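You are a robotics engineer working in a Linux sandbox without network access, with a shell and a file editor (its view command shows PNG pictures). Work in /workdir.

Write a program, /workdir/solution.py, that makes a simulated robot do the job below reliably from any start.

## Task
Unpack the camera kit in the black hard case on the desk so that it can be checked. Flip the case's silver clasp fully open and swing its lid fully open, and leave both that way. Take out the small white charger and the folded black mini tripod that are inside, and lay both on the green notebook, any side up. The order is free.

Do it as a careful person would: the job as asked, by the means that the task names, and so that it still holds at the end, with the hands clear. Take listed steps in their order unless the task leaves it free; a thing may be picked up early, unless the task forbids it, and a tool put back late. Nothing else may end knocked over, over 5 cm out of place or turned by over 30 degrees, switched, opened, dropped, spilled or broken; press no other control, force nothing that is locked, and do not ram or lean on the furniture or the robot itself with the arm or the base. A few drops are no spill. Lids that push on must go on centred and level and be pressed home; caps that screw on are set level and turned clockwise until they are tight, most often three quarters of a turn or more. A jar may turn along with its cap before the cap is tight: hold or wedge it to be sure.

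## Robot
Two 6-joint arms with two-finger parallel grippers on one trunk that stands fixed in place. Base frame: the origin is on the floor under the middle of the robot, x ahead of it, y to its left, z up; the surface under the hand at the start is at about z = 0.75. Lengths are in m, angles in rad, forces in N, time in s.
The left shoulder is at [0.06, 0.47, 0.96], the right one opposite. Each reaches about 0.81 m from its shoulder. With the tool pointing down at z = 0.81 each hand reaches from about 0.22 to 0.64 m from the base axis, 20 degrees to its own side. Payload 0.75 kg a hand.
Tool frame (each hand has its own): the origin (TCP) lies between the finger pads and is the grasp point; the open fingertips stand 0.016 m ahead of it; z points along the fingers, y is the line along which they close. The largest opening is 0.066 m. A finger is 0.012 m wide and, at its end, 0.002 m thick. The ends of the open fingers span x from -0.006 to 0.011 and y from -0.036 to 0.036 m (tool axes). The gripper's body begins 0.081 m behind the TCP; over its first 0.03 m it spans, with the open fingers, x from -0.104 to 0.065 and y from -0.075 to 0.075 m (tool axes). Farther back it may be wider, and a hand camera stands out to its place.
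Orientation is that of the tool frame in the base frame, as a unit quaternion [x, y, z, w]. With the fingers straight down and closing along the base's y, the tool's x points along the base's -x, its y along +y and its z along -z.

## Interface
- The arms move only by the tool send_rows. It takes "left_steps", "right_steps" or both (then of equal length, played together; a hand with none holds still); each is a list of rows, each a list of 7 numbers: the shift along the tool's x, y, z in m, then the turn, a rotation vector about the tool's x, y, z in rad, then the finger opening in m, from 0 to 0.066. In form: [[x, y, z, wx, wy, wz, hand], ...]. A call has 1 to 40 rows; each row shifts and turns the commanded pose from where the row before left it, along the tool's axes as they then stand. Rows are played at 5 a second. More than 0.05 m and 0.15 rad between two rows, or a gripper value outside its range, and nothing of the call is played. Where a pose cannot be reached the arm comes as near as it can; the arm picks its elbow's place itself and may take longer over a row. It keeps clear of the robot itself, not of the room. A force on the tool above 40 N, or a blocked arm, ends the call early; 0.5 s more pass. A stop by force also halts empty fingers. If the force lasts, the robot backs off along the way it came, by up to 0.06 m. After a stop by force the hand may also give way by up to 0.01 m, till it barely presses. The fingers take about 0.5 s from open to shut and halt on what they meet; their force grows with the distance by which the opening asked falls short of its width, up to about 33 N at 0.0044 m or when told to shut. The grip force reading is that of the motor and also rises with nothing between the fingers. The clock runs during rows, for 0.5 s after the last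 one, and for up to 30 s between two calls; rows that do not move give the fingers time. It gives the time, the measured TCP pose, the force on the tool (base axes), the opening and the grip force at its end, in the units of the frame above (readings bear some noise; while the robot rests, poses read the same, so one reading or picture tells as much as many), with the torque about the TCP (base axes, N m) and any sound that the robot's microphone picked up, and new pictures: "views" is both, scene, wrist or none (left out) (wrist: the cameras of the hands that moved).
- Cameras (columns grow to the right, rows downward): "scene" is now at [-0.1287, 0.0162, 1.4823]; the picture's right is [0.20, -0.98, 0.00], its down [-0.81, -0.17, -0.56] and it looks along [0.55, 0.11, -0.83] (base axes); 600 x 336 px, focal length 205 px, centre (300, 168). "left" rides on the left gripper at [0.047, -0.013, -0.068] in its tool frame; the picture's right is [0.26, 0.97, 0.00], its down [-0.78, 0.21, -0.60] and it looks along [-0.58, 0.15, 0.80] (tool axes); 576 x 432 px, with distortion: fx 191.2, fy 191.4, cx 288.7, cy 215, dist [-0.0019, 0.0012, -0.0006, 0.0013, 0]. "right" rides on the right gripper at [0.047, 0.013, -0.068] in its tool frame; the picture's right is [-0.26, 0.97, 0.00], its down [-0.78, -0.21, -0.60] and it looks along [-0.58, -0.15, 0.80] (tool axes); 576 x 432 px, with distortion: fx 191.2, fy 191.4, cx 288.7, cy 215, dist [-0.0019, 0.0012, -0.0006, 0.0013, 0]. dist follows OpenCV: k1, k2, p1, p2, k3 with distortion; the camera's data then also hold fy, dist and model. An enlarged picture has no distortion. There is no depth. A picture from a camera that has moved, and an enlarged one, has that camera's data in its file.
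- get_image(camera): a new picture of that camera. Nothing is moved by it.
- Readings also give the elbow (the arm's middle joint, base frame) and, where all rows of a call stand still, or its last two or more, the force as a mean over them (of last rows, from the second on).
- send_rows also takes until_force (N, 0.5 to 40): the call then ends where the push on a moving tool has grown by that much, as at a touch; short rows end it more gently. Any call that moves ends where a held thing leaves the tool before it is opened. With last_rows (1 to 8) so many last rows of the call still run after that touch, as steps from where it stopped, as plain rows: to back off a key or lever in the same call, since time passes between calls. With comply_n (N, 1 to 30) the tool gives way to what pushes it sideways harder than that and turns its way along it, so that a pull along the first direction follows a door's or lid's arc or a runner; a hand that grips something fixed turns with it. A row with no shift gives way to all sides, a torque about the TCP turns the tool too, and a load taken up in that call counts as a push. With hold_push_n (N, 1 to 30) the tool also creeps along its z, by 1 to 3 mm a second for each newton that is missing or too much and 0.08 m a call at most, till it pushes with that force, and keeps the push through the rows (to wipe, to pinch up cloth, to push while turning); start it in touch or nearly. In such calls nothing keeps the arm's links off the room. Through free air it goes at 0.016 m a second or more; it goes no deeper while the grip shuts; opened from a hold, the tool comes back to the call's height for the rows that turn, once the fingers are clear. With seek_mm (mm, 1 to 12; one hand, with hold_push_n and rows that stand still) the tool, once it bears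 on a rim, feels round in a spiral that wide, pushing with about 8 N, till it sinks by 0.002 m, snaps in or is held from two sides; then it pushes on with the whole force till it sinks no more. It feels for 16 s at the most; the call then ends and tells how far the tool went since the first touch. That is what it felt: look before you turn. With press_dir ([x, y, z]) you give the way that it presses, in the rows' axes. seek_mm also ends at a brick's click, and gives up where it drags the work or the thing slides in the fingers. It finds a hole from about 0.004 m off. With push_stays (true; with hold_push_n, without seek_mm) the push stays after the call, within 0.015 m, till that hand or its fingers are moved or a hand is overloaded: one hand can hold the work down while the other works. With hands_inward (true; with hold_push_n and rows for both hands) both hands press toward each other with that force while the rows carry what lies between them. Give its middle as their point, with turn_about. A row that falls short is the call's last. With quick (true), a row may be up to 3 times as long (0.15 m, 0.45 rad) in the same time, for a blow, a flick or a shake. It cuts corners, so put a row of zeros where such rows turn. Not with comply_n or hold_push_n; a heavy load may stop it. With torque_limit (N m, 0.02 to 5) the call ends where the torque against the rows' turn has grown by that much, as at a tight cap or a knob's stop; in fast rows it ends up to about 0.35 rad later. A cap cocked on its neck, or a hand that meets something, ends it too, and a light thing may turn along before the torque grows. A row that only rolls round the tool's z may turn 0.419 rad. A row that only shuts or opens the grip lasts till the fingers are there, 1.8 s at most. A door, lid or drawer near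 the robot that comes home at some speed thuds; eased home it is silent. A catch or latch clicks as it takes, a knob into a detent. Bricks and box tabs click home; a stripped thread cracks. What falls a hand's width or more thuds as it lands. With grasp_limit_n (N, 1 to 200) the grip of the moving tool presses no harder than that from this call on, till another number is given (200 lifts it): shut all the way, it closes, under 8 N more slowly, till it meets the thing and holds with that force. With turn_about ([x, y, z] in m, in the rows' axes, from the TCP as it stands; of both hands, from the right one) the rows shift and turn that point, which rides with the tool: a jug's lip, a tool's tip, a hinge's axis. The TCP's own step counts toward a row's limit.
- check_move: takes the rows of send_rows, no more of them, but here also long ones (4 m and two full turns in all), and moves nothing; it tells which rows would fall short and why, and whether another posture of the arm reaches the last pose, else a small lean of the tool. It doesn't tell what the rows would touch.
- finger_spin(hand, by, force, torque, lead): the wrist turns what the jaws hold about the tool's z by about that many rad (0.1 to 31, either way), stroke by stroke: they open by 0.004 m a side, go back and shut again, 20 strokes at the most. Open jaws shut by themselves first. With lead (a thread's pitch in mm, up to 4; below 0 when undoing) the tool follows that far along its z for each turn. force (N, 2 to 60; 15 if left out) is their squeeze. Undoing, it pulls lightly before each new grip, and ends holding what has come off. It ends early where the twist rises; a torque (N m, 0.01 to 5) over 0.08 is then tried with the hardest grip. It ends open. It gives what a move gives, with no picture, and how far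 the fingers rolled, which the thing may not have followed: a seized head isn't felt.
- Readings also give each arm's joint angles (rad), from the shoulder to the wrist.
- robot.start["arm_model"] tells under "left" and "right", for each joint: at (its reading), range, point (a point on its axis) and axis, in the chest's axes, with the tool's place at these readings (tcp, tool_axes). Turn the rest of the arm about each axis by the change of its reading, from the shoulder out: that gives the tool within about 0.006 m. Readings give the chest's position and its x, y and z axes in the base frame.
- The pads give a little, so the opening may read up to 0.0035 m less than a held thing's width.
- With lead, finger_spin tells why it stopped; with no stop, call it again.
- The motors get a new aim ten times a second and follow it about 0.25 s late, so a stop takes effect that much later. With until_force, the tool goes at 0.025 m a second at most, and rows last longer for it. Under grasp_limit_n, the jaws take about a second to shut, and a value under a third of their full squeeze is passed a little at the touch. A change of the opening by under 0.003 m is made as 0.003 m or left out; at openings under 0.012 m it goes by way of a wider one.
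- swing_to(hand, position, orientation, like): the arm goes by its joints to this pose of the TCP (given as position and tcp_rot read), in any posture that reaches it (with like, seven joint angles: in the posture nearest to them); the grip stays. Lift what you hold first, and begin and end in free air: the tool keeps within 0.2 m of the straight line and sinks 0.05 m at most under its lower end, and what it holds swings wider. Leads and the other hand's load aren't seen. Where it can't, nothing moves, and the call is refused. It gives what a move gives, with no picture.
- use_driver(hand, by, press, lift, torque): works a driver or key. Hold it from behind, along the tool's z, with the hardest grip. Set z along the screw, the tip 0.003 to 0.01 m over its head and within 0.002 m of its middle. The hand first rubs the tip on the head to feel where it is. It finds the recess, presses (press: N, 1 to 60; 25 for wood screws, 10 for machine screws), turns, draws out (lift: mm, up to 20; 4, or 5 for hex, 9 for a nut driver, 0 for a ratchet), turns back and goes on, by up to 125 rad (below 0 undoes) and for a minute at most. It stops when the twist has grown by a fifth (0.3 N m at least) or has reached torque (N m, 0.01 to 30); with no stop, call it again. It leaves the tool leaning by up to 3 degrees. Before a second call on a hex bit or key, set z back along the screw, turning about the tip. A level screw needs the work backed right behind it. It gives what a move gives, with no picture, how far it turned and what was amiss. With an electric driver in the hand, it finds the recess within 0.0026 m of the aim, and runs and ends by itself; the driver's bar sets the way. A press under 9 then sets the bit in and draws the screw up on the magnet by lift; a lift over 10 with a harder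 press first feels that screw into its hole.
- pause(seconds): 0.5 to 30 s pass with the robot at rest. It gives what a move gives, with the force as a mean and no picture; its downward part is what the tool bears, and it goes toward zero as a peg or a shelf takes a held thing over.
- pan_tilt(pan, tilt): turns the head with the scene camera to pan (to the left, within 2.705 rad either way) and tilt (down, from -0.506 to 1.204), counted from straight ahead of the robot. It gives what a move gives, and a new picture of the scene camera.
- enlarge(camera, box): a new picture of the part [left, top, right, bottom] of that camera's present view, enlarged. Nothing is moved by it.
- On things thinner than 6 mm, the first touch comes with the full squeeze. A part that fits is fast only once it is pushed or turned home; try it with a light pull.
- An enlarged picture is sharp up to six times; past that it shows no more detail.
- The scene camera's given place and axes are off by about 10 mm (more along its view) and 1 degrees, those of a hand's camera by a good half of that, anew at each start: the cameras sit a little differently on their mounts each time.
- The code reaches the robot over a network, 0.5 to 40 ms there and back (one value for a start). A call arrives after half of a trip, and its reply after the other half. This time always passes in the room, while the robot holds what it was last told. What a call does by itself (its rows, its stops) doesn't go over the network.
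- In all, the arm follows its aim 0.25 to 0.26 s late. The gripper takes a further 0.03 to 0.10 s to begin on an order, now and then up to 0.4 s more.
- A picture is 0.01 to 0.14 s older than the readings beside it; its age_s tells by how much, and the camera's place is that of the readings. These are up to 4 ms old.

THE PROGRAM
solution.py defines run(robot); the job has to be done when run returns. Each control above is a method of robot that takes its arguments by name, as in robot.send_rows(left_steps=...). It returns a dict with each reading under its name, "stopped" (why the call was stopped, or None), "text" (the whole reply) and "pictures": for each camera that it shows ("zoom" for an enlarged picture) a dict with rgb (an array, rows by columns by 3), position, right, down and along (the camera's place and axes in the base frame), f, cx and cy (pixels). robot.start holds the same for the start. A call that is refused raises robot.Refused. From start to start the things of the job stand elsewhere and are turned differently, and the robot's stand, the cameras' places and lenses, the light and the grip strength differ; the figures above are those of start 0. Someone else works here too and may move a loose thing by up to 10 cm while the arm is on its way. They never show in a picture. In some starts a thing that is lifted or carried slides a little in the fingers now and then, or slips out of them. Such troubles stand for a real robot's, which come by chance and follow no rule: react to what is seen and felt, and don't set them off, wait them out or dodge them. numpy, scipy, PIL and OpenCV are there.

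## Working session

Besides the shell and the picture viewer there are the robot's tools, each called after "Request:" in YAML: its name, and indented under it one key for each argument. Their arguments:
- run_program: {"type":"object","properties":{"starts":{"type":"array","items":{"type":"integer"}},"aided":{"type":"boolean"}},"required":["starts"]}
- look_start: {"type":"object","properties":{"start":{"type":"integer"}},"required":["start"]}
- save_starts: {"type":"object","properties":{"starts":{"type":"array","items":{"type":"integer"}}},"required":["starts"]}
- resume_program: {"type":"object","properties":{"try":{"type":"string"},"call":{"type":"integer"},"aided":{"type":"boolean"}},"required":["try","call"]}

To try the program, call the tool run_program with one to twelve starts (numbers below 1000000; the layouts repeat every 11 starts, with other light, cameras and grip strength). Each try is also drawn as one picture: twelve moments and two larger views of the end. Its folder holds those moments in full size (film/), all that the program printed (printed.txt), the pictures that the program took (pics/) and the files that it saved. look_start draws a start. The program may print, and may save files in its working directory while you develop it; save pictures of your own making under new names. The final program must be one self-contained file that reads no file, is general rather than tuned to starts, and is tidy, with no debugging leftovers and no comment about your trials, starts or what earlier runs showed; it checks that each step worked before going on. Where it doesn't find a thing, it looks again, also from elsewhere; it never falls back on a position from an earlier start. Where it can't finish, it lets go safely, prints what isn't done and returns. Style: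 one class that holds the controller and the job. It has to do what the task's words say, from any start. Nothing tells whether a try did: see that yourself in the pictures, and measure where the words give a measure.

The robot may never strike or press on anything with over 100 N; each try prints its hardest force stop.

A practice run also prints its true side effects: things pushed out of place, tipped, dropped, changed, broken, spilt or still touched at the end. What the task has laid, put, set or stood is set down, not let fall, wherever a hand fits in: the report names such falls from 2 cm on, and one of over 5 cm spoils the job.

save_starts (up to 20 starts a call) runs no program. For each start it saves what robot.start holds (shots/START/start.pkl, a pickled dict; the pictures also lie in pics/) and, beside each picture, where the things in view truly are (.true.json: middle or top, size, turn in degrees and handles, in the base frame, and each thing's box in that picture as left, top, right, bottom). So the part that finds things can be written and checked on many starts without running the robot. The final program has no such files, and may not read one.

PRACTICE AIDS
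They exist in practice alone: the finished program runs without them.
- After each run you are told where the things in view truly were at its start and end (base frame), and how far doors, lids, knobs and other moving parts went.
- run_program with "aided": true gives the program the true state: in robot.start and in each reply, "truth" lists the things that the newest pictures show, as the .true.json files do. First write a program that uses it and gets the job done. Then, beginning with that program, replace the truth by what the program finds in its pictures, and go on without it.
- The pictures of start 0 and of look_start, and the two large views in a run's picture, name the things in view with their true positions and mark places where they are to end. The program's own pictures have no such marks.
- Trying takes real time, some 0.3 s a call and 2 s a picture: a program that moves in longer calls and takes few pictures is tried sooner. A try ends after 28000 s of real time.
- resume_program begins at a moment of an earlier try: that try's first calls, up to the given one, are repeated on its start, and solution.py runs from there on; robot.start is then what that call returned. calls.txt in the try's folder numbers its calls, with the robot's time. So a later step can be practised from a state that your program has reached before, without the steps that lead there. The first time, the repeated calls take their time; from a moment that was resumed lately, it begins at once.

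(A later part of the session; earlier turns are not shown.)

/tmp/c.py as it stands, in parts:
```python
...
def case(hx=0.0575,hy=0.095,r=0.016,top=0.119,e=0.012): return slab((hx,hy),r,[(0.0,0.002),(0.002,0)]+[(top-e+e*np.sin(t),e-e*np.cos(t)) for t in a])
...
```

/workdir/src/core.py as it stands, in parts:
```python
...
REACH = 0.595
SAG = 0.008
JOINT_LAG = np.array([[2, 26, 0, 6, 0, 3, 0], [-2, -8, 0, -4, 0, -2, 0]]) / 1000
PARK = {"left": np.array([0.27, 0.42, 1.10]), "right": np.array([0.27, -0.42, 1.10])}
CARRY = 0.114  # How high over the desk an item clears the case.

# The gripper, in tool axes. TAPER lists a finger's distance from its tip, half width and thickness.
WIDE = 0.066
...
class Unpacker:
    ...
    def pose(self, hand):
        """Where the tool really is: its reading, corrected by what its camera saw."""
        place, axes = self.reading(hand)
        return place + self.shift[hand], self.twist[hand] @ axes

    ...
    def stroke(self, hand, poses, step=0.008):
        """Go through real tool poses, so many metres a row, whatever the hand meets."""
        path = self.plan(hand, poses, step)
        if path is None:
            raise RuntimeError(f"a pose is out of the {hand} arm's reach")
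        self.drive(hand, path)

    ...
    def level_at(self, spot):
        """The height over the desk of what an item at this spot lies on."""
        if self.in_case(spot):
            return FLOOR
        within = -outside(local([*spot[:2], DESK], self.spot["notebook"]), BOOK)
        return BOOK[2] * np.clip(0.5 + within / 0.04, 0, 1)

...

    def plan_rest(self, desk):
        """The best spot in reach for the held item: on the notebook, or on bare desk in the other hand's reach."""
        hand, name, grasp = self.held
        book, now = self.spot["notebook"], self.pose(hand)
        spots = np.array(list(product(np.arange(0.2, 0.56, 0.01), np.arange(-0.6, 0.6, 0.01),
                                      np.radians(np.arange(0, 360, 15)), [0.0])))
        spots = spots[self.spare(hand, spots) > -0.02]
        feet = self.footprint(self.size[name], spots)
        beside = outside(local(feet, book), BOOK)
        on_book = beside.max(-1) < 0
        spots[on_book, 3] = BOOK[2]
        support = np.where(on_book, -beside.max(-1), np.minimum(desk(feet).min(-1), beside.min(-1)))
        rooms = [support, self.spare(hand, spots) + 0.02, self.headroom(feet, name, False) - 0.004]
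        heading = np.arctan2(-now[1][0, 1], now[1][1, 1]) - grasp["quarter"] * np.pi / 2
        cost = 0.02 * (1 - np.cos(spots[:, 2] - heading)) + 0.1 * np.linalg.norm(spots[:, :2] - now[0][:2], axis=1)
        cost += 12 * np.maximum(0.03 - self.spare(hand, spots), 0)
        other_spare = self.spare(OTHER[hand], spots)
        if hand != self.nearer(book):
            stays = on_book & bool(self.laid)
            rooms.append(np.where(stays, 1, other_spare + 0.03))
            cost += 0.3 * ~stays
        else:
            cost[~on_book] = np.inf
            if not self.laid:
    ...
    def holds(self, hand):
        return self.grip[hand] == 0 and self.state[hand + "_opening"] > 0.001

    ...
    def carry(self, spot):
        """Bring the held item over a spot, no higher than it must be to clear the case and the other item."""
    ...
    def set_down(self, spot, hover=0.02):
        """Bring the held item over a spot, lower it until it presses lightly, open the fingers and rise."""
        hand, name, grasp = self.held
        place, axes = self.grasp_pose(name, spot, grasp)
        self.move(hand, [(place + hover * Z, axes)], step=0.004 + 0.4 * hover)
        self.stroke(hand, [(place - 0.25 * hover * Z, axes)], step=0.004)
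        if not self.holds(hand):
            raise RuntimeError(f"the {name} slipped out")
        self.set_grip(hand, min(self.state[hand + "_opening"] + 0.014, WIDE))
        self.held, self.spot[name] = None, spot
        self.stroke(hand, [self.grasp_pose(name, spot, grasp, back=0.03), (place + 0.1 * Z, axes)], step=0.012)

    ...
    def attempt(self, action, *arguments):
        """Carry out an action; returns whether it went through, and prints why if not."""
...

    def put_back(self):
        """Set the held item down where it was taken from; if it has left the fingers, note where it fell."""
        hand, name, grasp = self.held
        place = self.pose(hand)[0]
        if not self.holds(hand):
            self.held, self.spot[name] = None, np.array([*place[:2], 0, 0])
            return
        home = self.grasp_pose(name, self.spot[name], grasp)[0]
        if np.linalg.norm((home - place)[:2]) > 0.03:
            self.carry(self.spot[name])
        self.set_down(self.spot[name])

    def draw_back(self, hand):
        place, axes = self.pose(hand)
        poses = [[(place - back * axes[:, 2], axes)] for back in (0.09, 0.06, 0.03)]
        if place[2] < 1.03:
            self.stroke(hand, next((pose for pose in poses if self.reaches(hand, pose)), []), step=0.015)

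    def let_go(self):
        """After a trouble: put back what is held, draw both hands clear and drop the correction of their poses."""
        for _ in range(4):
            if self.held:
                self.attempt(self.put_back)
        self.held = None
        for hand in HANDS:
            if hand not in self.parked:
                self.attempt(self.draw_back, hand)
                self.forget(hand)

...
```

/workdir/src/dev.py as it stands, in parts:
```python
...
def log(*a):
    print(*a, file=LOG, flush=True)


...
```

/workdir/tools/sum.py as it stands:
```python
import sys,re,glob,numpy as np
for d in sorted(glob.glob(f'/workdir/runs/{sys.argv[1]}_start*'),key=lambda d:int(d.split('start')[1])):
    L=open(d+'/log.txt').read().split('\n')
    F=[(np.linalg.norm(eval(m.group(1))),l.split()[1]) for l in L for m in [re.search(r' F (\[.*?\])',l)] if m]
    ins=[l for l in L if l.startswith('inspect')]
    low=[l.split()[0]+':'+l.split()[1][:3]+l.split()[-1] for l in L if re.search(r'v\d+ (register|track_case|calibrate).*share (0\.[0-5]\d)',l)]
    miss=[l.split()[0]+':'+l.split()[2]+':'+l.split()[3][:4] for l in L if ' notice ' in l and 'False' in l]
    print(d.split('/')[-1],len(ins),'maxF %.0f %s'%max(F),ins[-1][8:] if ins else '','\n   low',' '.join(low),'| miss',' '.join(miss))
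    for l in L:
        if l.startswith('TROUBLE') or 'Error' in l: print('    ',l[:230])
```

Request:
run_program:
  starts: [110,111,112,113,114,115,116,117,118,119,120]

```text
start 110: the program ran to its end; ended at 434 s after 329 calls; force stops 0; side effects: none; picture: runs/026_start110/film.png
truly, at the start (base frame, m): hard case clasp middle [0.36, -0.003, 0.826], turned to 0.0 degrees (shut 0.0, open 100.0); hard case lid middle [0.36, 0.099, 0.849], turned to -0.0 degrees (shut 0.0, open 115.0); notebook middle [0.327, -0.307, 0.756], turned -88.0 degrees; hard case middle [0.36, 0.096, 0.789], turned 0.0 degrees
truly, at the end (base frame, m): hard case clasp middle [0.363, -0.011, 0.808], turned to 100.0 degrees (shut 0.0, open 100.0); hard case lid middle [0.362, 0.256, 0.909], turned to 115.0 degrees (shut 0.0, open 115.0); plug charger middle [0.37, -0.281, 0.775], turned 180.0 degrees; notebook middle [0.327, -0.307, 0.756], turned -88.0 degrees; folded mini tripod middle [0.323, -0.33, 0.775], turned -44.0 degrees; front tripod leg middle [0.275, -0.298, 0.783], turned to -0.0 degrees (shut 0.0, open 55.0); rear tripod leg middle [0.284, -0.288, 0.778], turned to -0.0 degrees (shut 0.0, open 55.0); lower tripod leg middle [0.276, -0.296, 0.769], turned to 0.0 degrees (shut 0.0, open 55.0)
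truly, parts that move: hard case clasp turns from 0 (shut) to 100 (open) degrees: 0 at the start, 0 to 100 on the way, 100 at the end; hard case lid turns from 0 (shut) to 115 (open) degrees: -0 at the start, -0 to 115 on the way, 115 at the end; cable drawer slides from 0 (shut) to 312 (open) mm: 0 at the start, 0 to 0 on the way, 0 at the end; pencil drawer slides from 0 (shut) to 312 (open) mm: 0 at the start, 0 to 0 on the way, 0 at the end; front tripod leg turns from 0 (shut) to 55 (open) degrees: -0 at the start, -0 to -0 on the way, -0 at the end; rear tripod leg turns from 0 (shut) to 55 (open) degrees: -0 at the start, -0 to -0 on the way, -0 at the end; lower tripod leg turns from 0 (shut) to 55 (open) degrees: -0 at the start, -0 to 0.2 on the way, 0 at the end; top desk drawer slides from 0 (shut) to 343 (open) mm: 0 at the start, 0 to 0 on the way, 0 at the end
done

start 111: the program ran to its end; ended at 435 s after 321 calls; force stops 0; side effects: none; picture: runs/026_start111/film.png
truly, at the start (base frame, m): hard case clasp middle [0.36, 0.047, 0.826], turned to 0.0 degrees (shut 0.0, open 100.0); hard case lid middle [0.36, 0.149, 0.849], turned to -0.0 degrees (shut 0.0, open 115.0); notebook middle [0.326, -0.221, 0.756], turned 159.0 degrees; hard case middle [0.36, 0.146, 0.789], turned 0.0 degrees
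truly, at the end (base frame, m): hard case clasp middle [0.364, 0.042, 0.808], turned to 100.0 degrees (shut 0.0, open 100.0); hard case lid middle [0.378, 0.308, 0.909], turned to 115.0 degrees (shut 0.0, open 115.0); plug charger middle [0.284, -0.26, 0.775], turned -105.0 degrees; notebook middle [0.326, -0.221, 0.756], turned 159.0 degrees; folded mini tripod middle [0.365, -0.175, 0.775], turned 75.0 degrees; front tripod leg middle [0.36, -0.233, 0.783], turned to -0.0 degrees (shut 0.0, open 55.0); rear tripod leg middle [0.348, -0.229, 0.778], turned to -0.0 degrees (shut 0.0, open 55.0); lower tripod leg middle [0.358, -0.232, 0.769], turned to -0.0 degrees (shut 0.0, open 55.0); hard case middle [0.369, 0.15, 0.789], turned -3.0 degrees
truly, parts that move: hard case clasp turns from 0 (shut) to 100 (open) degrees: 0 at the start, 0 to 100 on the way, 100 at the end; hard case lid turns from 0 (shut) to 115 (open) degrees: -0 at the start, -0 to 115 on the way, 115 at the end; cable drawer slides from 0 (shut) to 312 (open) mm: 0 at the start, 0 to 0 on the way, 0 at the end; pencil drawer slides from 0 (shut) to 312 (open) mm: 0 at the start, 0 to 0 on the way, 0 at the end; front tripod leg turns from 0 (shut) to 55 (open) degrees: -0 at the start, -0 to 0.1 on the way, -0 at the end; rear tripod leg turns from 0 (shut) to 55 (open) degrees: -0 at the start, -0 to -0 on the way, -0 at the end; lower tripod leg turns from 0 (shut) to 55 (open) degrees: -0 at the start, -0 to 0.1 on the way, -0 at the end
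done

start 112: the program ran to its end; ended at 412 s after 314 calls; force stops 0; side effects: none; picture: runs/026_start112/film.png
truly, at the start (base frame, m): hard case clasp middle [0.36, -0.003, 0.826], turned to 0.0 degrees (shut 0.0, open 100.0); hard case lid middle [0.36, 0.099, 0.849], turned to -0.0 degrees (shut 0.0, open 115.0); notebook middle [0.397, -0.291, 0.756], turned -7.0 degrees; hard case middle [0.36, 0.096, 0.789], turned 0.0 degrees
truly, at the end (base frame, m): hard case clasp middle [0.365, -0.006, 0.808], turned to 100.0 degrees (shut 0.0, open 100.0); hard case lid middle [0.371, 0.261, 0.909], turned to 115.0 degrees (shut 0.0, open 115.0); plug charger middle [0.375, -0.244, 0.775], turned -91.0 degrees; notebook middle [0.398, -0.291, 0.756], turned -7.0 degrees; folded mini tripod middle [0.417, -0.337, 0.775], turned -105.0 degrees; front tripod leg middle [0.422, -0.28, 0.783], turned to -0.0 degrees (shut 0.0, open 55.0); rear tripod leg middle [0.434, -0.283, 0.778], turned to -0.0 degrees (shut 0.0, open 55.0); lower tripod leg middle [0.424, -0.28, 0.769], turned to -0.0 degrees (shut 0.0, open 55.0)
truly, parts that move: hard case clasp turns from 0 (shut) to 100 (open) degrees: 0 at the start, 0 to 100 on the way, 100 at the end; hard case lid turns from 0 (shut) to 115 (open) degrees: -0 at the start, -0 to 115 on the way, 115 at the end; cable drawer slides from 0 (shut) to 312 (open) mm: 0 at the start, 0 to 0 on the way, 0 at the end; pencil drawer slides from 0 (shut) to 312 (open) mm: 0 at the start, 0 to 0 on the way, 0 at the end; front tripod leg turns from 0 (shut) to 55 (open) degrees: -0 at the start, -0 to -0 on the way, -0 at the end; rear tripod leg turns from 0 (shut) to 55 (open) degrees: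 -0 at the start, -0 to -0 on the way, -0 at the end; lower tripod leg turns from 0 (shut) to 55 (open) degrees: -0 at the start, -0 to 0.1 on the way, -0 at the end; top desk drawer slides from 0 (shut) to 343 (open) mm: 0 at the start, 0 to 0 on the way, 0 at the end
done

start 113: the program ran to its end; ended at 403 s after 313 calls; force stops 0; side effects: none; picture: runs/026_start113/film.png
truly, at the start (base frame, m): hard case clasp middle [0.36, 0.047, 0.826], turned to 0.0 degrees (shut 0.0, open 100.0); hard case lid middle [0.36, 0.149, 0.849], turned to -0.0 degrees (shut 0.0, open 115.0); notebook middle [0.364, -0.16, 0.756], turned -124.0 degrees; hard case middle [0.36, 0.146, 0.789], turned 0.0 degrees
truly, at the end (base frame, m): hard case clasp middle [0.364, 0.043, 0.808], turned to 100.0 degrees (shut 0.0, open 100.0); hard case lid middle [0.379, 0.31, 0.909], turned to 115.0 degrees (shut 0.0, open 115.0); plug charger middle [0.433, -0.174, 0.775], turned -30.0 degrees; notebook middle [0.369, -0.159, 0.756], turned -124.0 degrees; folded mini tripod middle [0.336, -0.177, 0.775], turned -89.0 degrees; hard case middle [0.37, 0.151, 0.789], turned -3.0 degrees; front tripod leg middle [0.325, -0.12, 0.783], turned to -0.0 degrees (shut 0.0, open 55.0); rear tripod leg middle [0.338, -0.12, 0.778], turned to -0.0 degrees (shut 0.0, open 55.0); lower tripod leg middle [0.327, -0.12, 0.769], turned to -0.0 degrees (shut 0.0, open 55.0)
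truly, parts that move: hard case clasp turns from 0 (shut) to 100 (open) degrees: 0 at the start, 0 to 100 on the way, 100 at the end; hard case lid turns from 0 (shut) to 115 (open) degrees: -0 at the start, -0 to 115 on the way, 115 at the end; pencil drawer slides from 0 (shut) to 312 (open) mm: 0 at the start, 0 to 0 on the way, 0 at the end; front tripod leg turns from 0 (shut) to 55 (open) degrees: -0 at the start, -0 to 0.1 on the way, -0 at the end; rear tripod leg turns from 0 (shut) to 55 (open) degrees: -0 at the start, -0 to -0 on the way, -0 at the end; lower tripod leg turns from 0 (shut) to 55 (open) degrees: -0 at the start, -0 to 0.1 on the way, -0 at the end; drum of reel number fifteen turns from 0 (shut) to 360 (open) degrees: -29 at the start, -29 to -29 on the way, -29 at the end
done

start 114: the program ran to its end; ended at 400 s after 302 calls; force stops 0; side effects: none; picture: runs/026_start114/film.png
truly, at the start (base frame, m): hard case clasp middle [0.36, 0.047, 0.826], turned to 0.0 degrees (shut 0.0, open 100.0); hard case lid middle [0.36, 0.149, 0.849], turned to -0.0 degrees (shut 0.0, open 115.0); notebook middle [0.36, -0.249, 0.756], turned -139.0 degrees; hard case middle [0.36, 0.146, 0.789], turned 0.0 degrees
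truly, at the end (base frame, m): hard case clasp middle [0.362, 0.042, 0.808], turned to 100.0 degrees (shut 0.0, open 100.0); hard case lid middle [0.361, 0.309, 0.909], turned to 115.0 degrees (shut 0.0, open 115.0); plug charger middle [0.309, -0.233, 0.775], turned -45.0 degrees; notebook middle [0.36, -0.249, 0.756], turned -139.0 degrees; folded mini tripod middle [0.383, -0.3, 0.775], turned -89.0 degrees; front tripod leg middle [0.372, -0.243, 0.783], turned to -0.0 degrees (shut 0.0, open 55.0); rear tripod leg middle [0.385, -0.243, 0.778], turned to -0.0 degrees (shut 0.0, open 55.0); lower tripod leg middle [0.374, -0.243, 0.769], turned to -0.0 degrees (shut 0.0, open 55.0); hard case middle [0.362, 0.15, 0.789], turned 0.0 degrees
truly, parts that move: hard case clasp turns from 0 (shut) to 100 (open) degrees: 0 at the start, 0 to 100 on the way, 100 at the end; hard case lid turns from 0 (shut) to 115 (open) degrees: -0 at the start, -0 to 115 on the way, 115 at the end; cable drawer slides from 0 (shut) to 312 (open) mm: 0 at the start, 0 to 0 on the way, 0 at the end; pencil drawer slides from 0 (shut) to 312 (open) mm: 0 at the start, 0 to 0 on the way, 0 at the end; front tripod leg turns from 0 (shut) to 55 (open) degrees: -0 at the start, -0 to -0 on the way, -0 at the end; rear tripod leg turns from 0 (shut) to 55 (open) degrees: -0 at the start, -0 to -0 on the way, -0 at the end; lower tripod leg turns from 0 (shut) to 55 (open) degrees: -0 at the start, -0 to 0.2 on the way, -0 at the end
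done

start 115: the program ran to its end; ended at 444 s after 334 calls; force stops 0; side effects: none; picture: runs/026_start115/film.png
truly, at the start (base frame, m): hard case clasp middle [0.41, 0.047, 0.826], turned to 0.0 degrees (shut 0.0, open 100.0); hard case lid middle [0.41, 0.149, 0.849], turned to -0.0 degrees (shut 0.0, open 115.0); notebook middle [0.345, -0.189, 0.756], turned -21.0 degrees; hard case middle [0.41, 0.146, 0.789], turned 0.0 degrees
truly, at the end (base frame, m): hard case clasp middle [0.407, 0.037, 0.808], turned to 100.0 degrees (shut 0.0, open 100.0); hard case lid middle [0.424, 0.304, 0.909], turned to 115.0 degrees (shut 0.0, open 115.0); plug charger middle [0.352, -0.254, 0.775], turned -106.0 degrees; notebook middle [0.345, -0.189, 0.756], turned -21.0 degrees; folded mini tripod middle [0.321, -0.185, 0.775], turned -149.0 degrees; rear tripod leg middle [0.372, -0.158, 0.778], turned to -0.0 degrees (shut 0.0, open 55.0); front tripod leg middle [0.365, -0.147, 0.783], turned to -0.0 degrees (shut 0.0, open 55.0); lower tripod leg middle [0.366, -0.149, 0.769], turned to -0.0 degrees (shut 0.0, open 55.0); hard case middle [0.414, 0.145, 0.789], turned -4.0 degrees
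truly, parts that move: hard case clasp turns from 0 (shut) to 100 (open) degrees: 0 at the start, 0 to 100 on the way, 100 at the end; hard case lid turns from 0 (shut) to 115 (open) degrees: -0 at the start, -0 to 115 on the way, 115 at the end; cable drawer slides from 0 (shut) to 312 (open) mm: 0 at the start, 0 to 0 on the way, 0 at the end; pencil drawer slides from 0 (shut) to 312 (open) mm: 0 at the start, 0 to 0 on the way, 0 at the end; front tripod leg turns from 0 (shut) to 55 (open) degrees: -0 at the start, -0 to -0 on the way, -0 at the end; rear tripod leg turns from 0 (shut) to 55 (open) degrees: -0 at the start, -0 to -0 on the way, -0 at the end; lower tripod leg turns from 0 (shut) to 55 (open) degrees: -0 at the start, -0 to 0.2 on the way, -0 at the end; top desk drawer slides from 0 (shut) to 343 (open) mm: 0 at the start, 0 to 0 on the way, 0 at the end
done

start 116: the program ran to its end; ended at 412 s after 317 calls; force stops 0; side effects: none; picture: runs/026_start116/film.png
truly, at the start (base frame, m): hard case clasp middle [0.36, 0.047, 0.826], turned to 0.0 degrees (shut 0.0, open 100.0); hard case lid middle [0.36, 0.149, 0.849], turned to -0.0 degrees (shut 0.0, open 115.0); notebook middle [0.305, -0.18, 0.756], turned -169.0 degrees; hard case middle [0.36, 0.146, 0.789], turned 0.0 degrees
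truly, at the end (base frame, m): hard case clasp middle [0.353, 0.044, 0.808], turned to 100.0 degrees (shut 0.0, open 100.0); hard case lid middle [0.381, 0.31, 0.909], turned to 115.0 degrees (shut 0.0, open 115.0); plug charger middle [0.288, -0.244, 0.775], turned -73.0 degrees; notebook middle [0.305, -0.18, 0.756], turned -169.0 degrees; folded mini tripod middle [0.257, -0.129, 0.775], turned 153.0 degrees; rear tripod leg middle [0.307, -0.157, 0.778], turned to -0.0 degrees (shut 0.0, open 55.0); front tripod leg middle [0.313, -0.146, 0.783], turned to -0.0 degrees (shut 0.0, open 55.0); hard case middle [0.364, 0.152, 0.789], turned -6.0 degrees; lower tripod leg middle [0.311, -0.148, 0.769], turned to -0.0 degrees (shut 0.0, open 55.0)
truly, parts that move: hard case clasp turns from 0 (shut) to 100 (open) degrees: 0 at the start, 0 to 100 on the way, 100 at the end; hard case lid turns from 0 (shut) to 115 (open) degrees: -0 at the start, -0 to 115 on the way, 115 at the end; cable drawer slides from 0 (shut) to 312 (open) mm: 0 at the start, 0 to 0 on the way, 0 at the end; pencil drawer slides from 0 (shut) to 312 (open) mm: 0 at the start, 0 to 0 on the way, 0 at the end; front tripod leg turns from 0 (shut) to 55 (open) degrees: -0 at the start, -0 to -0 on the way, -0 at the end; rear tripod leg turns from 0 (shut) to 55 (open) degrees: -0 at the start, -0 to -0 on the way, -0 at the end; lower tripod leg turns from 0 (shut) to 55 (open) degrees: -0 at the start, -0 to 0.1 on the way, -0 at the end
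done

start 117: the program ran to its end; ended at 430 s after 321 calls; force stops 0; side effects: none; picture: runs/026_start117/film.png
truly, at the start (base frame, m): hard case clasp middle [0.36, -0.003, 0.826], turned to 0.0 degrees (shut 0.0, open 100.0); hard case lid middle [0.36, 0.099, 0.849], turned to -0.0 degrees (shut 0.0, open 115.0); notebook middle [0.318, -0.336, 0.756], turned -144.0 degrees; hard case middle [0.36, 0.096, 0.789], turned 0.0 degrees
truly, at the end (base frame, m): hard case clasp middle [0.362, -0.005, 0.808], turned to 100.0 degrees (shut 0.0, open 100.0); hard case lid middle [0.37, 0.262, 0.909], turned to 115.0 degrees (shut 0.0, open 115.0); plug charger middle [0.312, -0.285, 0.775], turned -60.0 degrees; notebook middle [0.318, -0.336, 0.756], turned -144.0 degrees; folded mini tripod middle [0.288, -0.35, 0.775], turned 165.0 degrees; front tripod leg middle [0.346, -0.355, 0.783], turned to -0.0 degrees (shut 0.0, open 55.0); rear tripod leg middle [0.342, -0.368, 0.778], turned to -0.0 degrees (shut 0.0, open 55.0); lower tripod leg middle [0.345, -0.358, 0.769], turned to -0.0 degrees (shut 0.0, open 55.0)
truly, parts that move: hard case clasp turns from 0 (shut) to 100 (open) degrees: 0 at the start, 0 to 100 on the way, 100 at the end; hard case lid turns from 0 (shut) to 115 (open) degrees: -0 at the start, -0 to 115 on the way, 115 at the end; cable drawer slides from 0 (shut) to 312 (open) mm: 0 at the start, 0 to 0 on the way, 0 at the end; pencil drawer slides from 0 (shut) to 312 (open) mm: 0 at the start, 0 to 0 on the way, 0 at the end; front tripod leg turns from 0 (shut) to 55 (open) degrees: -0 at the start, -0 to -0 on the way, -0 at the end; lower tripod leg turns from 0 (shut) to 55 (open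) degrees: -0 at the start, -0 to 0.2 on the way, -0 at the end; rear tripod leg turns from 0 (shut) to 55 (open) degrees: -0 at the start, -0 to -0 on the way, -0 at the end; top desk drawer slides from 0 (shut) to 343 (open) mm: 0 at the start, 0 to 0 on the way, 0 at the end
done

start 118: the program ran to its end; ended at 481 s after 367 calls; force stops 0; side effects: none; picture: runs/026_start118/film.png
truly, at the start (base frame, m): hard case clasp middle [0.36, -0.003, 0.826], turned to 0.0 degrees (shut 0.0, open 100.0); hard case lid middle [0.36, 0.099, 0.849], turned to -0.0 degrees (shut 0.0, open 115.0); notebook middle [0.344, -0.303, 0.756], turned 131.0 degrees; hard case middle [0.36, 0.096, 0.789], turned 0.0 degrees
truly, at the end (base frame, m): hard case clasp middle [0.363, -0.007, 0.808], turned to 100.0 degrees (shut 0.0, open 100.0); hard case lid middle [0.36, 0.26, 0.909], turned to 115.0 degrees (shut 0.0, open 115.0); plug charger middle [0.316, -0.356, 0.775], turned -136.0 degrees; notebook middle [0.344, -0.303, 0.756], turned 131.0 degrees; folded mini tripod middle [0.367, -0.25, 0.782], turned 30.0 degrees; rear tripod leg middle [0.319, -0.281, 0.783], turned to -0.0 degrees (shut 0.0, open 55.0); front tripod leg middle [0.323, -0.287, 0.771], turned to 0.0 degrees (shut 0.0, open 55.0); lower tripod leg middle [0.316, -0.275, 0.771], turned to 0.0 degrees (shut 0.0, open 55.0)
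truly, parts that move: hard case clasp turns from 0 (shut) to 100 (open) degrees: 0 at the start, 0 to 100 on the way, 100 at the end; hard case lid turns from 0 (shut) to 115 (open) degrees: -0 at the start, -0 to 115 on the way, 115 at the end; cable drawer slides from 0 (shut) to 312 (open) mm: 0 at the start, 0 to 0 on the way, 0 at the end; pencil drawer slides from 0 (shut) to 312 (open) mm: 0 at the start, 0 to 0 on the way, 0 at the end; front tripod leg turns from 0 (shut) to 55 (open) degrees: -0 at the start, -0 to -0 on the way, 0 at the end; lower tripod leg turns from 0 (shut) to 55 (open) degrees: -0 at the start, -0 to -0 on the way, 0 at the end; rear tripod leg turns from 0 (shut) to 55 (open) degrees: -0 at the start, -0 to 0.1 on the way, -0 at the end; top desk drawer slides from 0 (shut) to 343 (open) mm: 0 at the start, 0 to 0 on the way, 0 at the end
unpack: the left hand was stopped: stopped in row 4 (left hand): the held thing left the tool; the commanded pose is now the measured one
done

start 119: the program ran to its end; ended at 434 s after 338 calls; force stops 0; side effects: none; picture: runs/026_start119/film.png
truly, at the start (base frame, m): hard case clasp middle [0.36, -0.003, 0.826], turned to 0.0 degrees (shut 0.0, open 100.0); hard case lid middle [0.36, 0.099, 0.849], turned to -0.0 degrees (shut 0.0, open 115.0); notebook middle [0.3, -0.221, 0.756], turned -22.0 degrees; hard case middle [0.36, 0.096, 0.789], turned 0.0 degrees
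truly, at the end (base frame, m): hard case clasp middle [0.363, -0.012, 0.808], turned to 100.0 degrees (shut 0.0, open 100.0); hard case lid middle [0.361, 0.255, 0.909], turned to 115.0 degrees (shut 0.0, open 115.0); plug charger middle [0.346, -0.197, 0.775], turned -105.0 degrees; notebook middle [0.305, -0.222, 0.756], turned -21.0 degrees; folded mini tripod middle [0.276, -0.254, 0.775], turned -110.0 degrees; front tripod leg middle [0.286, -0.197, 0.783], turned to -0.0 degrees (shut 0.0, open 55.0); rear tripod leg middle [0.298, -0.201, 0.778], turned to -0.0 degrees (shut 0.0, open 55.0); lower tripod leg middle [0.288, -0.197, 0.769], turned to -0.0 degrees (shut 0.0, open 55.0)
truly, parts that move: hard case clasp turns from 0 (shut) to 100 (open) degrees: 0 at the start, 0 to 100 on the way, 100 at the end; hard case lid turns from 0 (shut) to 115 (open) degrees: -0 at the start, -0 to 115 on the way, 115 at the end; cable drawer slides from 0 (shut) to 312 (open) mm: 0 at the start, 0 to 0 on the way, 0 at the end; pencil drawer slides from 0 (shut) to 312 (open) mm: 0 at the start, 0 to 0 on the way, 0 at the end; front tripod leg turns from 0 (shut) to 55 (open) degrees: -0 at the start, -0 to -0 on the way, -0 at the end; rear tripod leg turns from 0 (shut) to 55 (open) degrees: -0 at the start, -0 to -0 on the way, -0 at the end; lower tripod leg turns from 0 (shut) to 55 (open) degrees: -0 at the start, -0 to 0.1 on the way, -0 at the end; top desk drawer slides from 0 (shut) to 343 (open) mm: 0 at the start, 0 to 0 on the way, 0 at the end
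unpack: the charger has moved
done

start 120: the program ran to its end; ended at 341 s after 261 calls; force stops 0; side effects: none; picture: runs/026_start120/film.png
truly, at the start (base frame, m): hard case clasp middle [0.36, 0.047, 0.826], turned to 0.0 degrees (shut 0.0, open 100.0); hard case lid middle [0.36, 0.149, 0.849], turned to -0.0 degrees (shut 0.0, open 115.0); notebook middle [0.295, -0.085, 0.756], turned -170.0 degrees; hard case middle [0.36, 0.146, 0.789], turned 0.0 degrees
truly, at the end (base frame, m): hard case clasp middle [0.365, 0.047, 0.808], turned to 100.0 degrees (shut 0.0, open 100.0); hard case lid middle [0.361, 0.314, 0.909], turned to 115.0 degrees (shut 0.0, open 115.0); plug charger middle [0.329, -0.137, 0.775], turned -77.0 degrees; notebook middle [0.295, -0.085, 0.756], turned -170.0 degrees; folded mini tripod middle [0.267, -0.08, 0.775], turned -117.0 degrees; hard case middle [0.363, 0.156, 0.789], turned 1.0 degrees
truly, parts that move: hard case clasp turns from 0 (shut) to 100 (open) degrees: 0 at the start, 0 to 100 on the way, 100 at the end; hard case lid turns from 0 (shut) to 115 (open) degrees: -0 at the start, -0 to 115 on the way, 115 at the end; cable drawer slides from 0 (shut) to 312 (open) mm: 0 at the start, 0 to 0 on the way, 0 at the end; pencil drawer slides from 0 (shut) to 312 (open) mm: 0 at the start, 0 to 0 on the way, 0 at the end; front tripod leg turns from 0 (shut) to 55 (open) degrees: -0 at the start, -0 to 0.1 on the way, -0 at the end; rear tripod leg turns from 0 (shut) to 55 (open) degrees: -0 at the start, -0 to -0 on the way, -0 at the end; lower tripod leg turns from 0 (shut) to 55 (open) degrees: -0 at the start, -0 to 0.1 on the way, 0.1 at the end
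done
```

```bash
cd /workdir; ls runs/026_start116 | grep -v "^v[0-9]"; python tools/sum.py 026 | cut -c1-200; grep -h "calibrate" runs/026*/log.txt | awk '{print $NF}' | sort -n | head -3 | tr '\n' ' '; echo; grep -h -B1 "^   move set_down" runs/026*/log.txt | grep shift | wc -l; for f in runs/026*/log.txt; do grep -B2 "move set_down" $f | grep register | awk '{print $NF}'; done | sort -n | tr '\n' ' '; grep -h "carry" runs/026*/log.txt | awk '{for(i=1;i<NF;i++) if($i=="z") print $3, int($(i+1)/30)*30}' | sort | uniq -c | tr '\n' ';'
```

```text
calls.txt
data.pkl
film
film.png
log.txt
pics
printed.txt
solution.py
026_start110 7 maxF 30 set_down [] case [363.2 114.6   0.7   0. ] lid 113.6 clasp 100 {'tripod': 0.019, 'charger': 0.028} 
   low v013:tra0.58 v076:reg0.00 v078:reg0.00 | miss 
026_start111 7 maxF 27 set_down [] case [353.1 140.   -2.5   0. ] lid 114.7 clasp 98 {'tripod': 0.024, 'charger': 0.031} 
   low v041:reg0.00 v043:reg0.00 v076:reg0.00 | miss v066:glance:trip
026_start112 7 maxF 29 carry [] case [359.4 114.3  -0.1   0. ] lid 114.9 clasp 98 {'tripod': 0.037, 'charger': 0.024} 
   low v013:tra0.58 v076:reg0.00 | miss v060:glance:trip v066:glance:trip
026_start113 7 maxF 26 pick [] case [365.8 151.   -3.    0. ] lid 113.3 clasp 98 {'tripod': 0.014, 'charger': 0.02} 
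   low v041:reg0.00 v043:reg0.00 | miss v081:notebook_moved:char
026_start114 7 maxF 20 carry [] case [349.7 126.1   1.1   0. ] lid 115.6 clasp 96 {'charger': 0.028, 'tripod': 0.026} 
   low v013:tra0.58 v041:reg0.00 v043:reg0.00 v076:reg0.00 | miss v066:glance:trip
026_start115 7 maxF 24 open_clasp [] case [419.5 137.3  -3.2   0. ] lid 114.7 clasp 98 {'tripod': 0.022, 'charger': 0.027} 
   low v041:reg0.54 v043:reg0.44 v078:reg0.00 | miss 
026_start116 7 maxF 29 carry [] case [392.9 156.3  -6.    0. ] lid 115.7 clasp 98 {'charger': 0.026, 'tripod': 0.02} 
   low v076:reg0.37 | miss 
026_start117 7 maxF 30 carry [] case [380.1 114.8  -2.    0. ] lid 113.6 clasp 98 {'charger': 0.027, 'tripod': 0.027} 
   low v013:tra0.59 v041:reg0.00 v043:reg0.00 v074:reg0.00 v076:reg0.00 | miss v066:glance:trip
026_start118 8 maxF 40 set_down [] case [338.6  94.2   0.9   0. ] lid 114.8 clasp 100 {'tripod': 0.022, 'charger': 0.03} 
   low v013:tra0.55 v093:reg0.00 v095:reg0.00 | miss v060:glance:trip v066:glance:trip v071:inspect:trip v085:glance:trip
     TROUBLE unpack RuntimeError('the left hand was stopped: stopped in row 4 (left hand): the held thing left the tool; the commanded pose is now the measured one') ['unpack', 'carry', 'carry', 'move
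026_start119 8 maxF 31 carry [] case [353.9  89.2   1.6   0. ] lid 115.2 clasp 98 {'tripod': 0.037, 'charger': 0.028} 
   low v009:reg0.59 v013:tra0.57 v088:reg0.00 | miss v072:glance:trip v078:glance:trip
     TROUBLE unpack RuntimeError('the charger has moved') ['unpack', 'pick', 'pick']
026_start120 6 maxF 29 carry [] case [355.5 167.4   2.5   0. ] lid 114.7 clasp 98 {'charger': 0.027, 'tripod': 0.01} 
   low v042:reg0.00 v044:reg0.00 | miss v060:glance:trip v061:glance:trip v067:glance:trip v069:notebook_moved:char
0.87 0.87 0.90 
23
0.85 0.89 0.94 0.96 0.97 0.98 0.98 0.98 0.99 0.99 0.99 0.99 0.99 0.99 0.99 1.00 1.00 1.00 1.00 1.00 1.00 1.00 1.00      44 left 120;      4 left 60;     42 right 60;      6 right 90;
```

View /workdir/runs/026_start116/film.png

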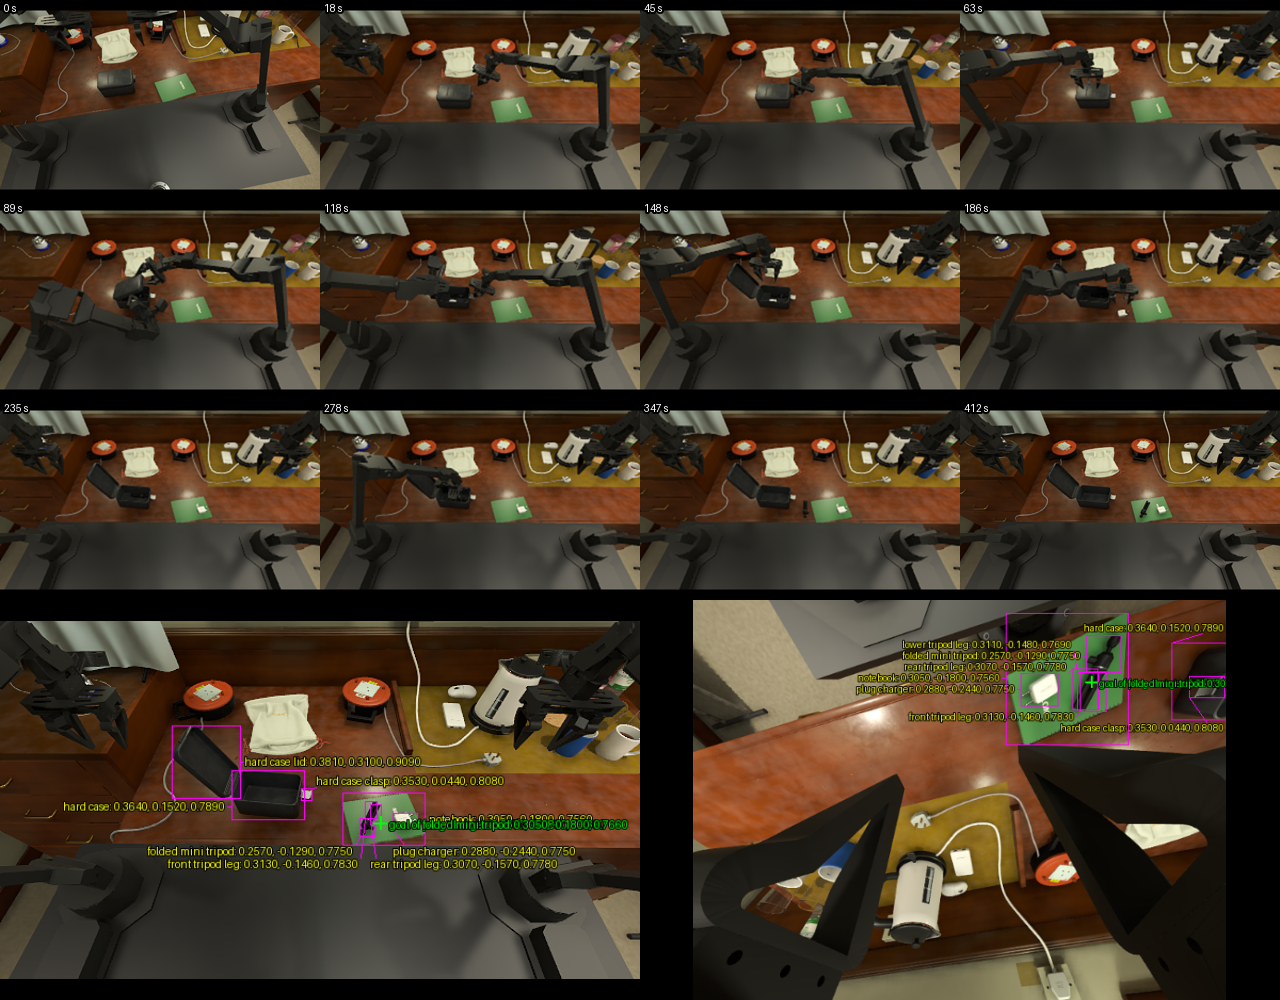

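```bash
cd /workdir; python - <<'E'
import re,glob,numpy as np
for f in sorted(glob.glob('/workdir/runs/02[56]_*/log.txt')):
    L=open(f).read().split('\n')
    for i,l in enumerate(L):
        m=re.search(r' F (\[.*?\])',l)
        if m and np.linalg.norm(eval(m.group(1)))>31: print(f[14:-8],l.strip()[:130])
E
grep -h "rest \|grasp left" runs/026_start118/log.txt | cut -c1-150 | tail -9
```

```text
026_start118 stroke set_down right err [ 3.7  1.9 10.5] F [-7.0, -2.6, 38.9] open 0.0347 z 39 q [ 2.4  0.4 -0.5]
  rest left [250. -60. 105.   0.] front 0.196 book -0.221 desk 0.031 spare 0.036 0.125
  grasp left {'quarter': 0.0, 'lean': -18.0, 'pitch': 0.0, 'slide': 0.012, 'bite': 0.0036, 'gap': 0.004, 'opening': 0.032} clear 0.0032
  grasp left {'quarter': 0.0, 'lean': -18.0, 'pitch': 0.0, 'slide': 0.0, 'bite': 0.0036, 'gap': 0.004, 'opening': 0.032} clear 0.0047
  grasp left {'quarter': 0.0, 'lean': -18.0, 'pitch': 0.0, 'slide': 0.0, 'bite': 0.0036, 'gap': 0.004, 'opening': 0.032} clear 0.0047
  grasp left {'quarter': 0.0, 'lean': 0.0, 'pitch': 0.0, 'slide': 0.0, 'bite': 0.0085, 'gap': 0.007, 'opening': 0.038} clear 0.0058
  grasp left {'quarter': 0.0, 'lean': 0.0, 'pitch': 0.0, 'slide': 0.0, 'bite': 0.0085, 'gap': 0.004, 'opening': 0.032} clear 0.0057
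  grasp left {'quarter': 0.0, 'lean': 0.0, 'pitch': 0.0, 'slide': 0.0, 'bite': 0.0085, 'gap': 0.004, 'opening': 0.032} clear 0.0057
  rest left [250. -60. 105.   0.] front 0.196 book -0.221 desk 0.031 spare 0.038 0.125
  rest right [ 320. -280.  210.   13.] front 0.196 book 0.026 desk 0.000 spare -0.192 0.251
```

```bash
cd /workdir; python - <<'E'
import re,glob,numpy as np
A={'hover':[],'down':[],'pick':[]}
for f in sorted(glob.glob('/workdir/runs/02[0-6]_*/log.txt')):
    L=open(f).read().split('\n')
    for i,l in enumerate(L):
        m=re.search(r'(\w+) (\w+) (left|right) err \[(.*?)\] F (\[.*?\])',l)
        if not m: continue
        v=(float(m.group(4).split()[2]),eval(m.group(5))[2])
        if m.group(1,2)==('move','set_down'): A['hover'].append(v)
        if m.group(1,2)==('stroke','set_down') and 'move set_down' in L[i-1]: A['down'].append(v)
        if m.group(1,2)==('stroke','pick'): A['pick'].append(v)
for k,v in A.items():
    v=np.array(v); print(k,len(v),'err',np.percentile(v[:,0],[0,5,50,95,100]).round(1),'Fz',np.percentile(v[:,1],[0,5,50,90,95,99,100]).round(1))
v=np.array(A['down']); print(sorted(map(tuple,v.tolist()),key=lambda t:-t[1])[:14])
E
```

```text
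hover 185 err [-10.9  -1.5   0.6   5.7  15.4] Fz [-11.8  -9.2  -1.5   5.9   6.6  13.5  14.7]
down 185 err [ 0.6  2.2  5.4  9.8 18.2] Fz [ 2.8  5.3 12.4 19.6 23.2 27.7 38.9]
pick 256 err [-7.3 -1.2  1.   5.1 46.5] Fz [ 3.3  4.2  5.4  7.8  9.1 12.9 19.6]
[(10.5, 38.9), (5.4, 30.6), (5.2, 27.2), (5.5, 26.2), (8.3, 25.3), (16.7, 25.0), (3.0, 24.6), (6.0, 23.9), (5.1, 23.8), (7.3, 23.3), (9.0, 22.9), (6.2, 22.5), (18.2, 22.2), (9.1, 21.7)]
```

```bash
cd /workdir; cp src/core.py tools/core8.py; python - <<'E'
p='src/core.py'; s=open(p).read()
def rep(a,b):
    global s
    assert s.count(a)==1,(s.count(a),a)
    s=s.replace(a,b)
rep('''        self.stroke(hand, [(place - 0.25 * hover * Z, axes)], step=0.004)
''','''        for height in np.arange(hover - 0.005, -0.3 * hover, -0.005):
            if self.state[hand + "_force"][2] < BEARING:
                self.stroke(hand, [(place + height * Z, axes)], step=0.004)
''')
rep('''SAG = 0.008
''','''SAG = 0.008
''')
rep('''CARRY = 0.114  # How high over the desk an item clears the case.
''','''CARRY = 0.114  # How high over the desk an item clears the case.
BEARING = 15  # An upward force that is more than the joints' friction.
''')
rep('''    def plan_rest(self, desk):''','''    def beneath(self):
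        """The spot on the desk under the held item."""
        hand, _, grasp = self.held
        place, axes = self.pose(hand)
        return np.r_[place[:2], np.arctan2(-axes[0, 1], axes[1, 1]) - grasp["quarter"] * np.pi / 2, 0]

    def plan_rest(self, desk):''')
rep('''        book, now = self.spot["notebook"], self.pose(hand)
''','''        book, now = self.spot["notebook"], self.beneath()
''')
rep('''        heading = np.arctan2(-now[1][0, 1], now[1][1, 1]) - grasp["quarter"] * np.pi / 2
        cost = 0.02 * (1 - np.cos(spots[:, 2] - heading)) + 0.1 * np.linalg.norm(spots[:, :2] - now[0][:2], axis=1)
''','''        cost = 0.02 * (1 - np.cos(spots[:, 2] - now[2])) + 0.1 * np.linalg.norm(spots[:, :2] - now[:2], axis=1)
''')
a=s.index('    def put_back(self):'); b=s.index('    def draw_back(')
s=s[:a]+'''    def put_back(self, home):
        """Set the held item down where it came from, or else under the hand; if it has slipped out, note where."""
        hand, name, _ = self.held
        under = self.beneath()
        if not self.holds(hand):
            self.held, self.spot[name] = None, under
            return
        spot = self.spot[name] if home else np.r_[under[:3], self.level_at(under)]
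        if np.linalg.norm((spot - under)[:2]) > 0.04:
            self.carry(spot)
        self.set_down(spot)

'''+s[b:]
rep('''        for _ in range(4):
            if self.held:
                self.attempt(self.put_back)
''','''        for home in (True, True, True, False, False):
            if self.held:
                self.attempt(self.put_back, home)
''')
open(p,'w').write(s)
E
awk 'length>120{print FILENAME":"NR": "length}' src/core.py; cat src/core.py src/dev.py > solution.py; python -c "import solution" ; rm -f log.txt
```

```text
(no output)
```

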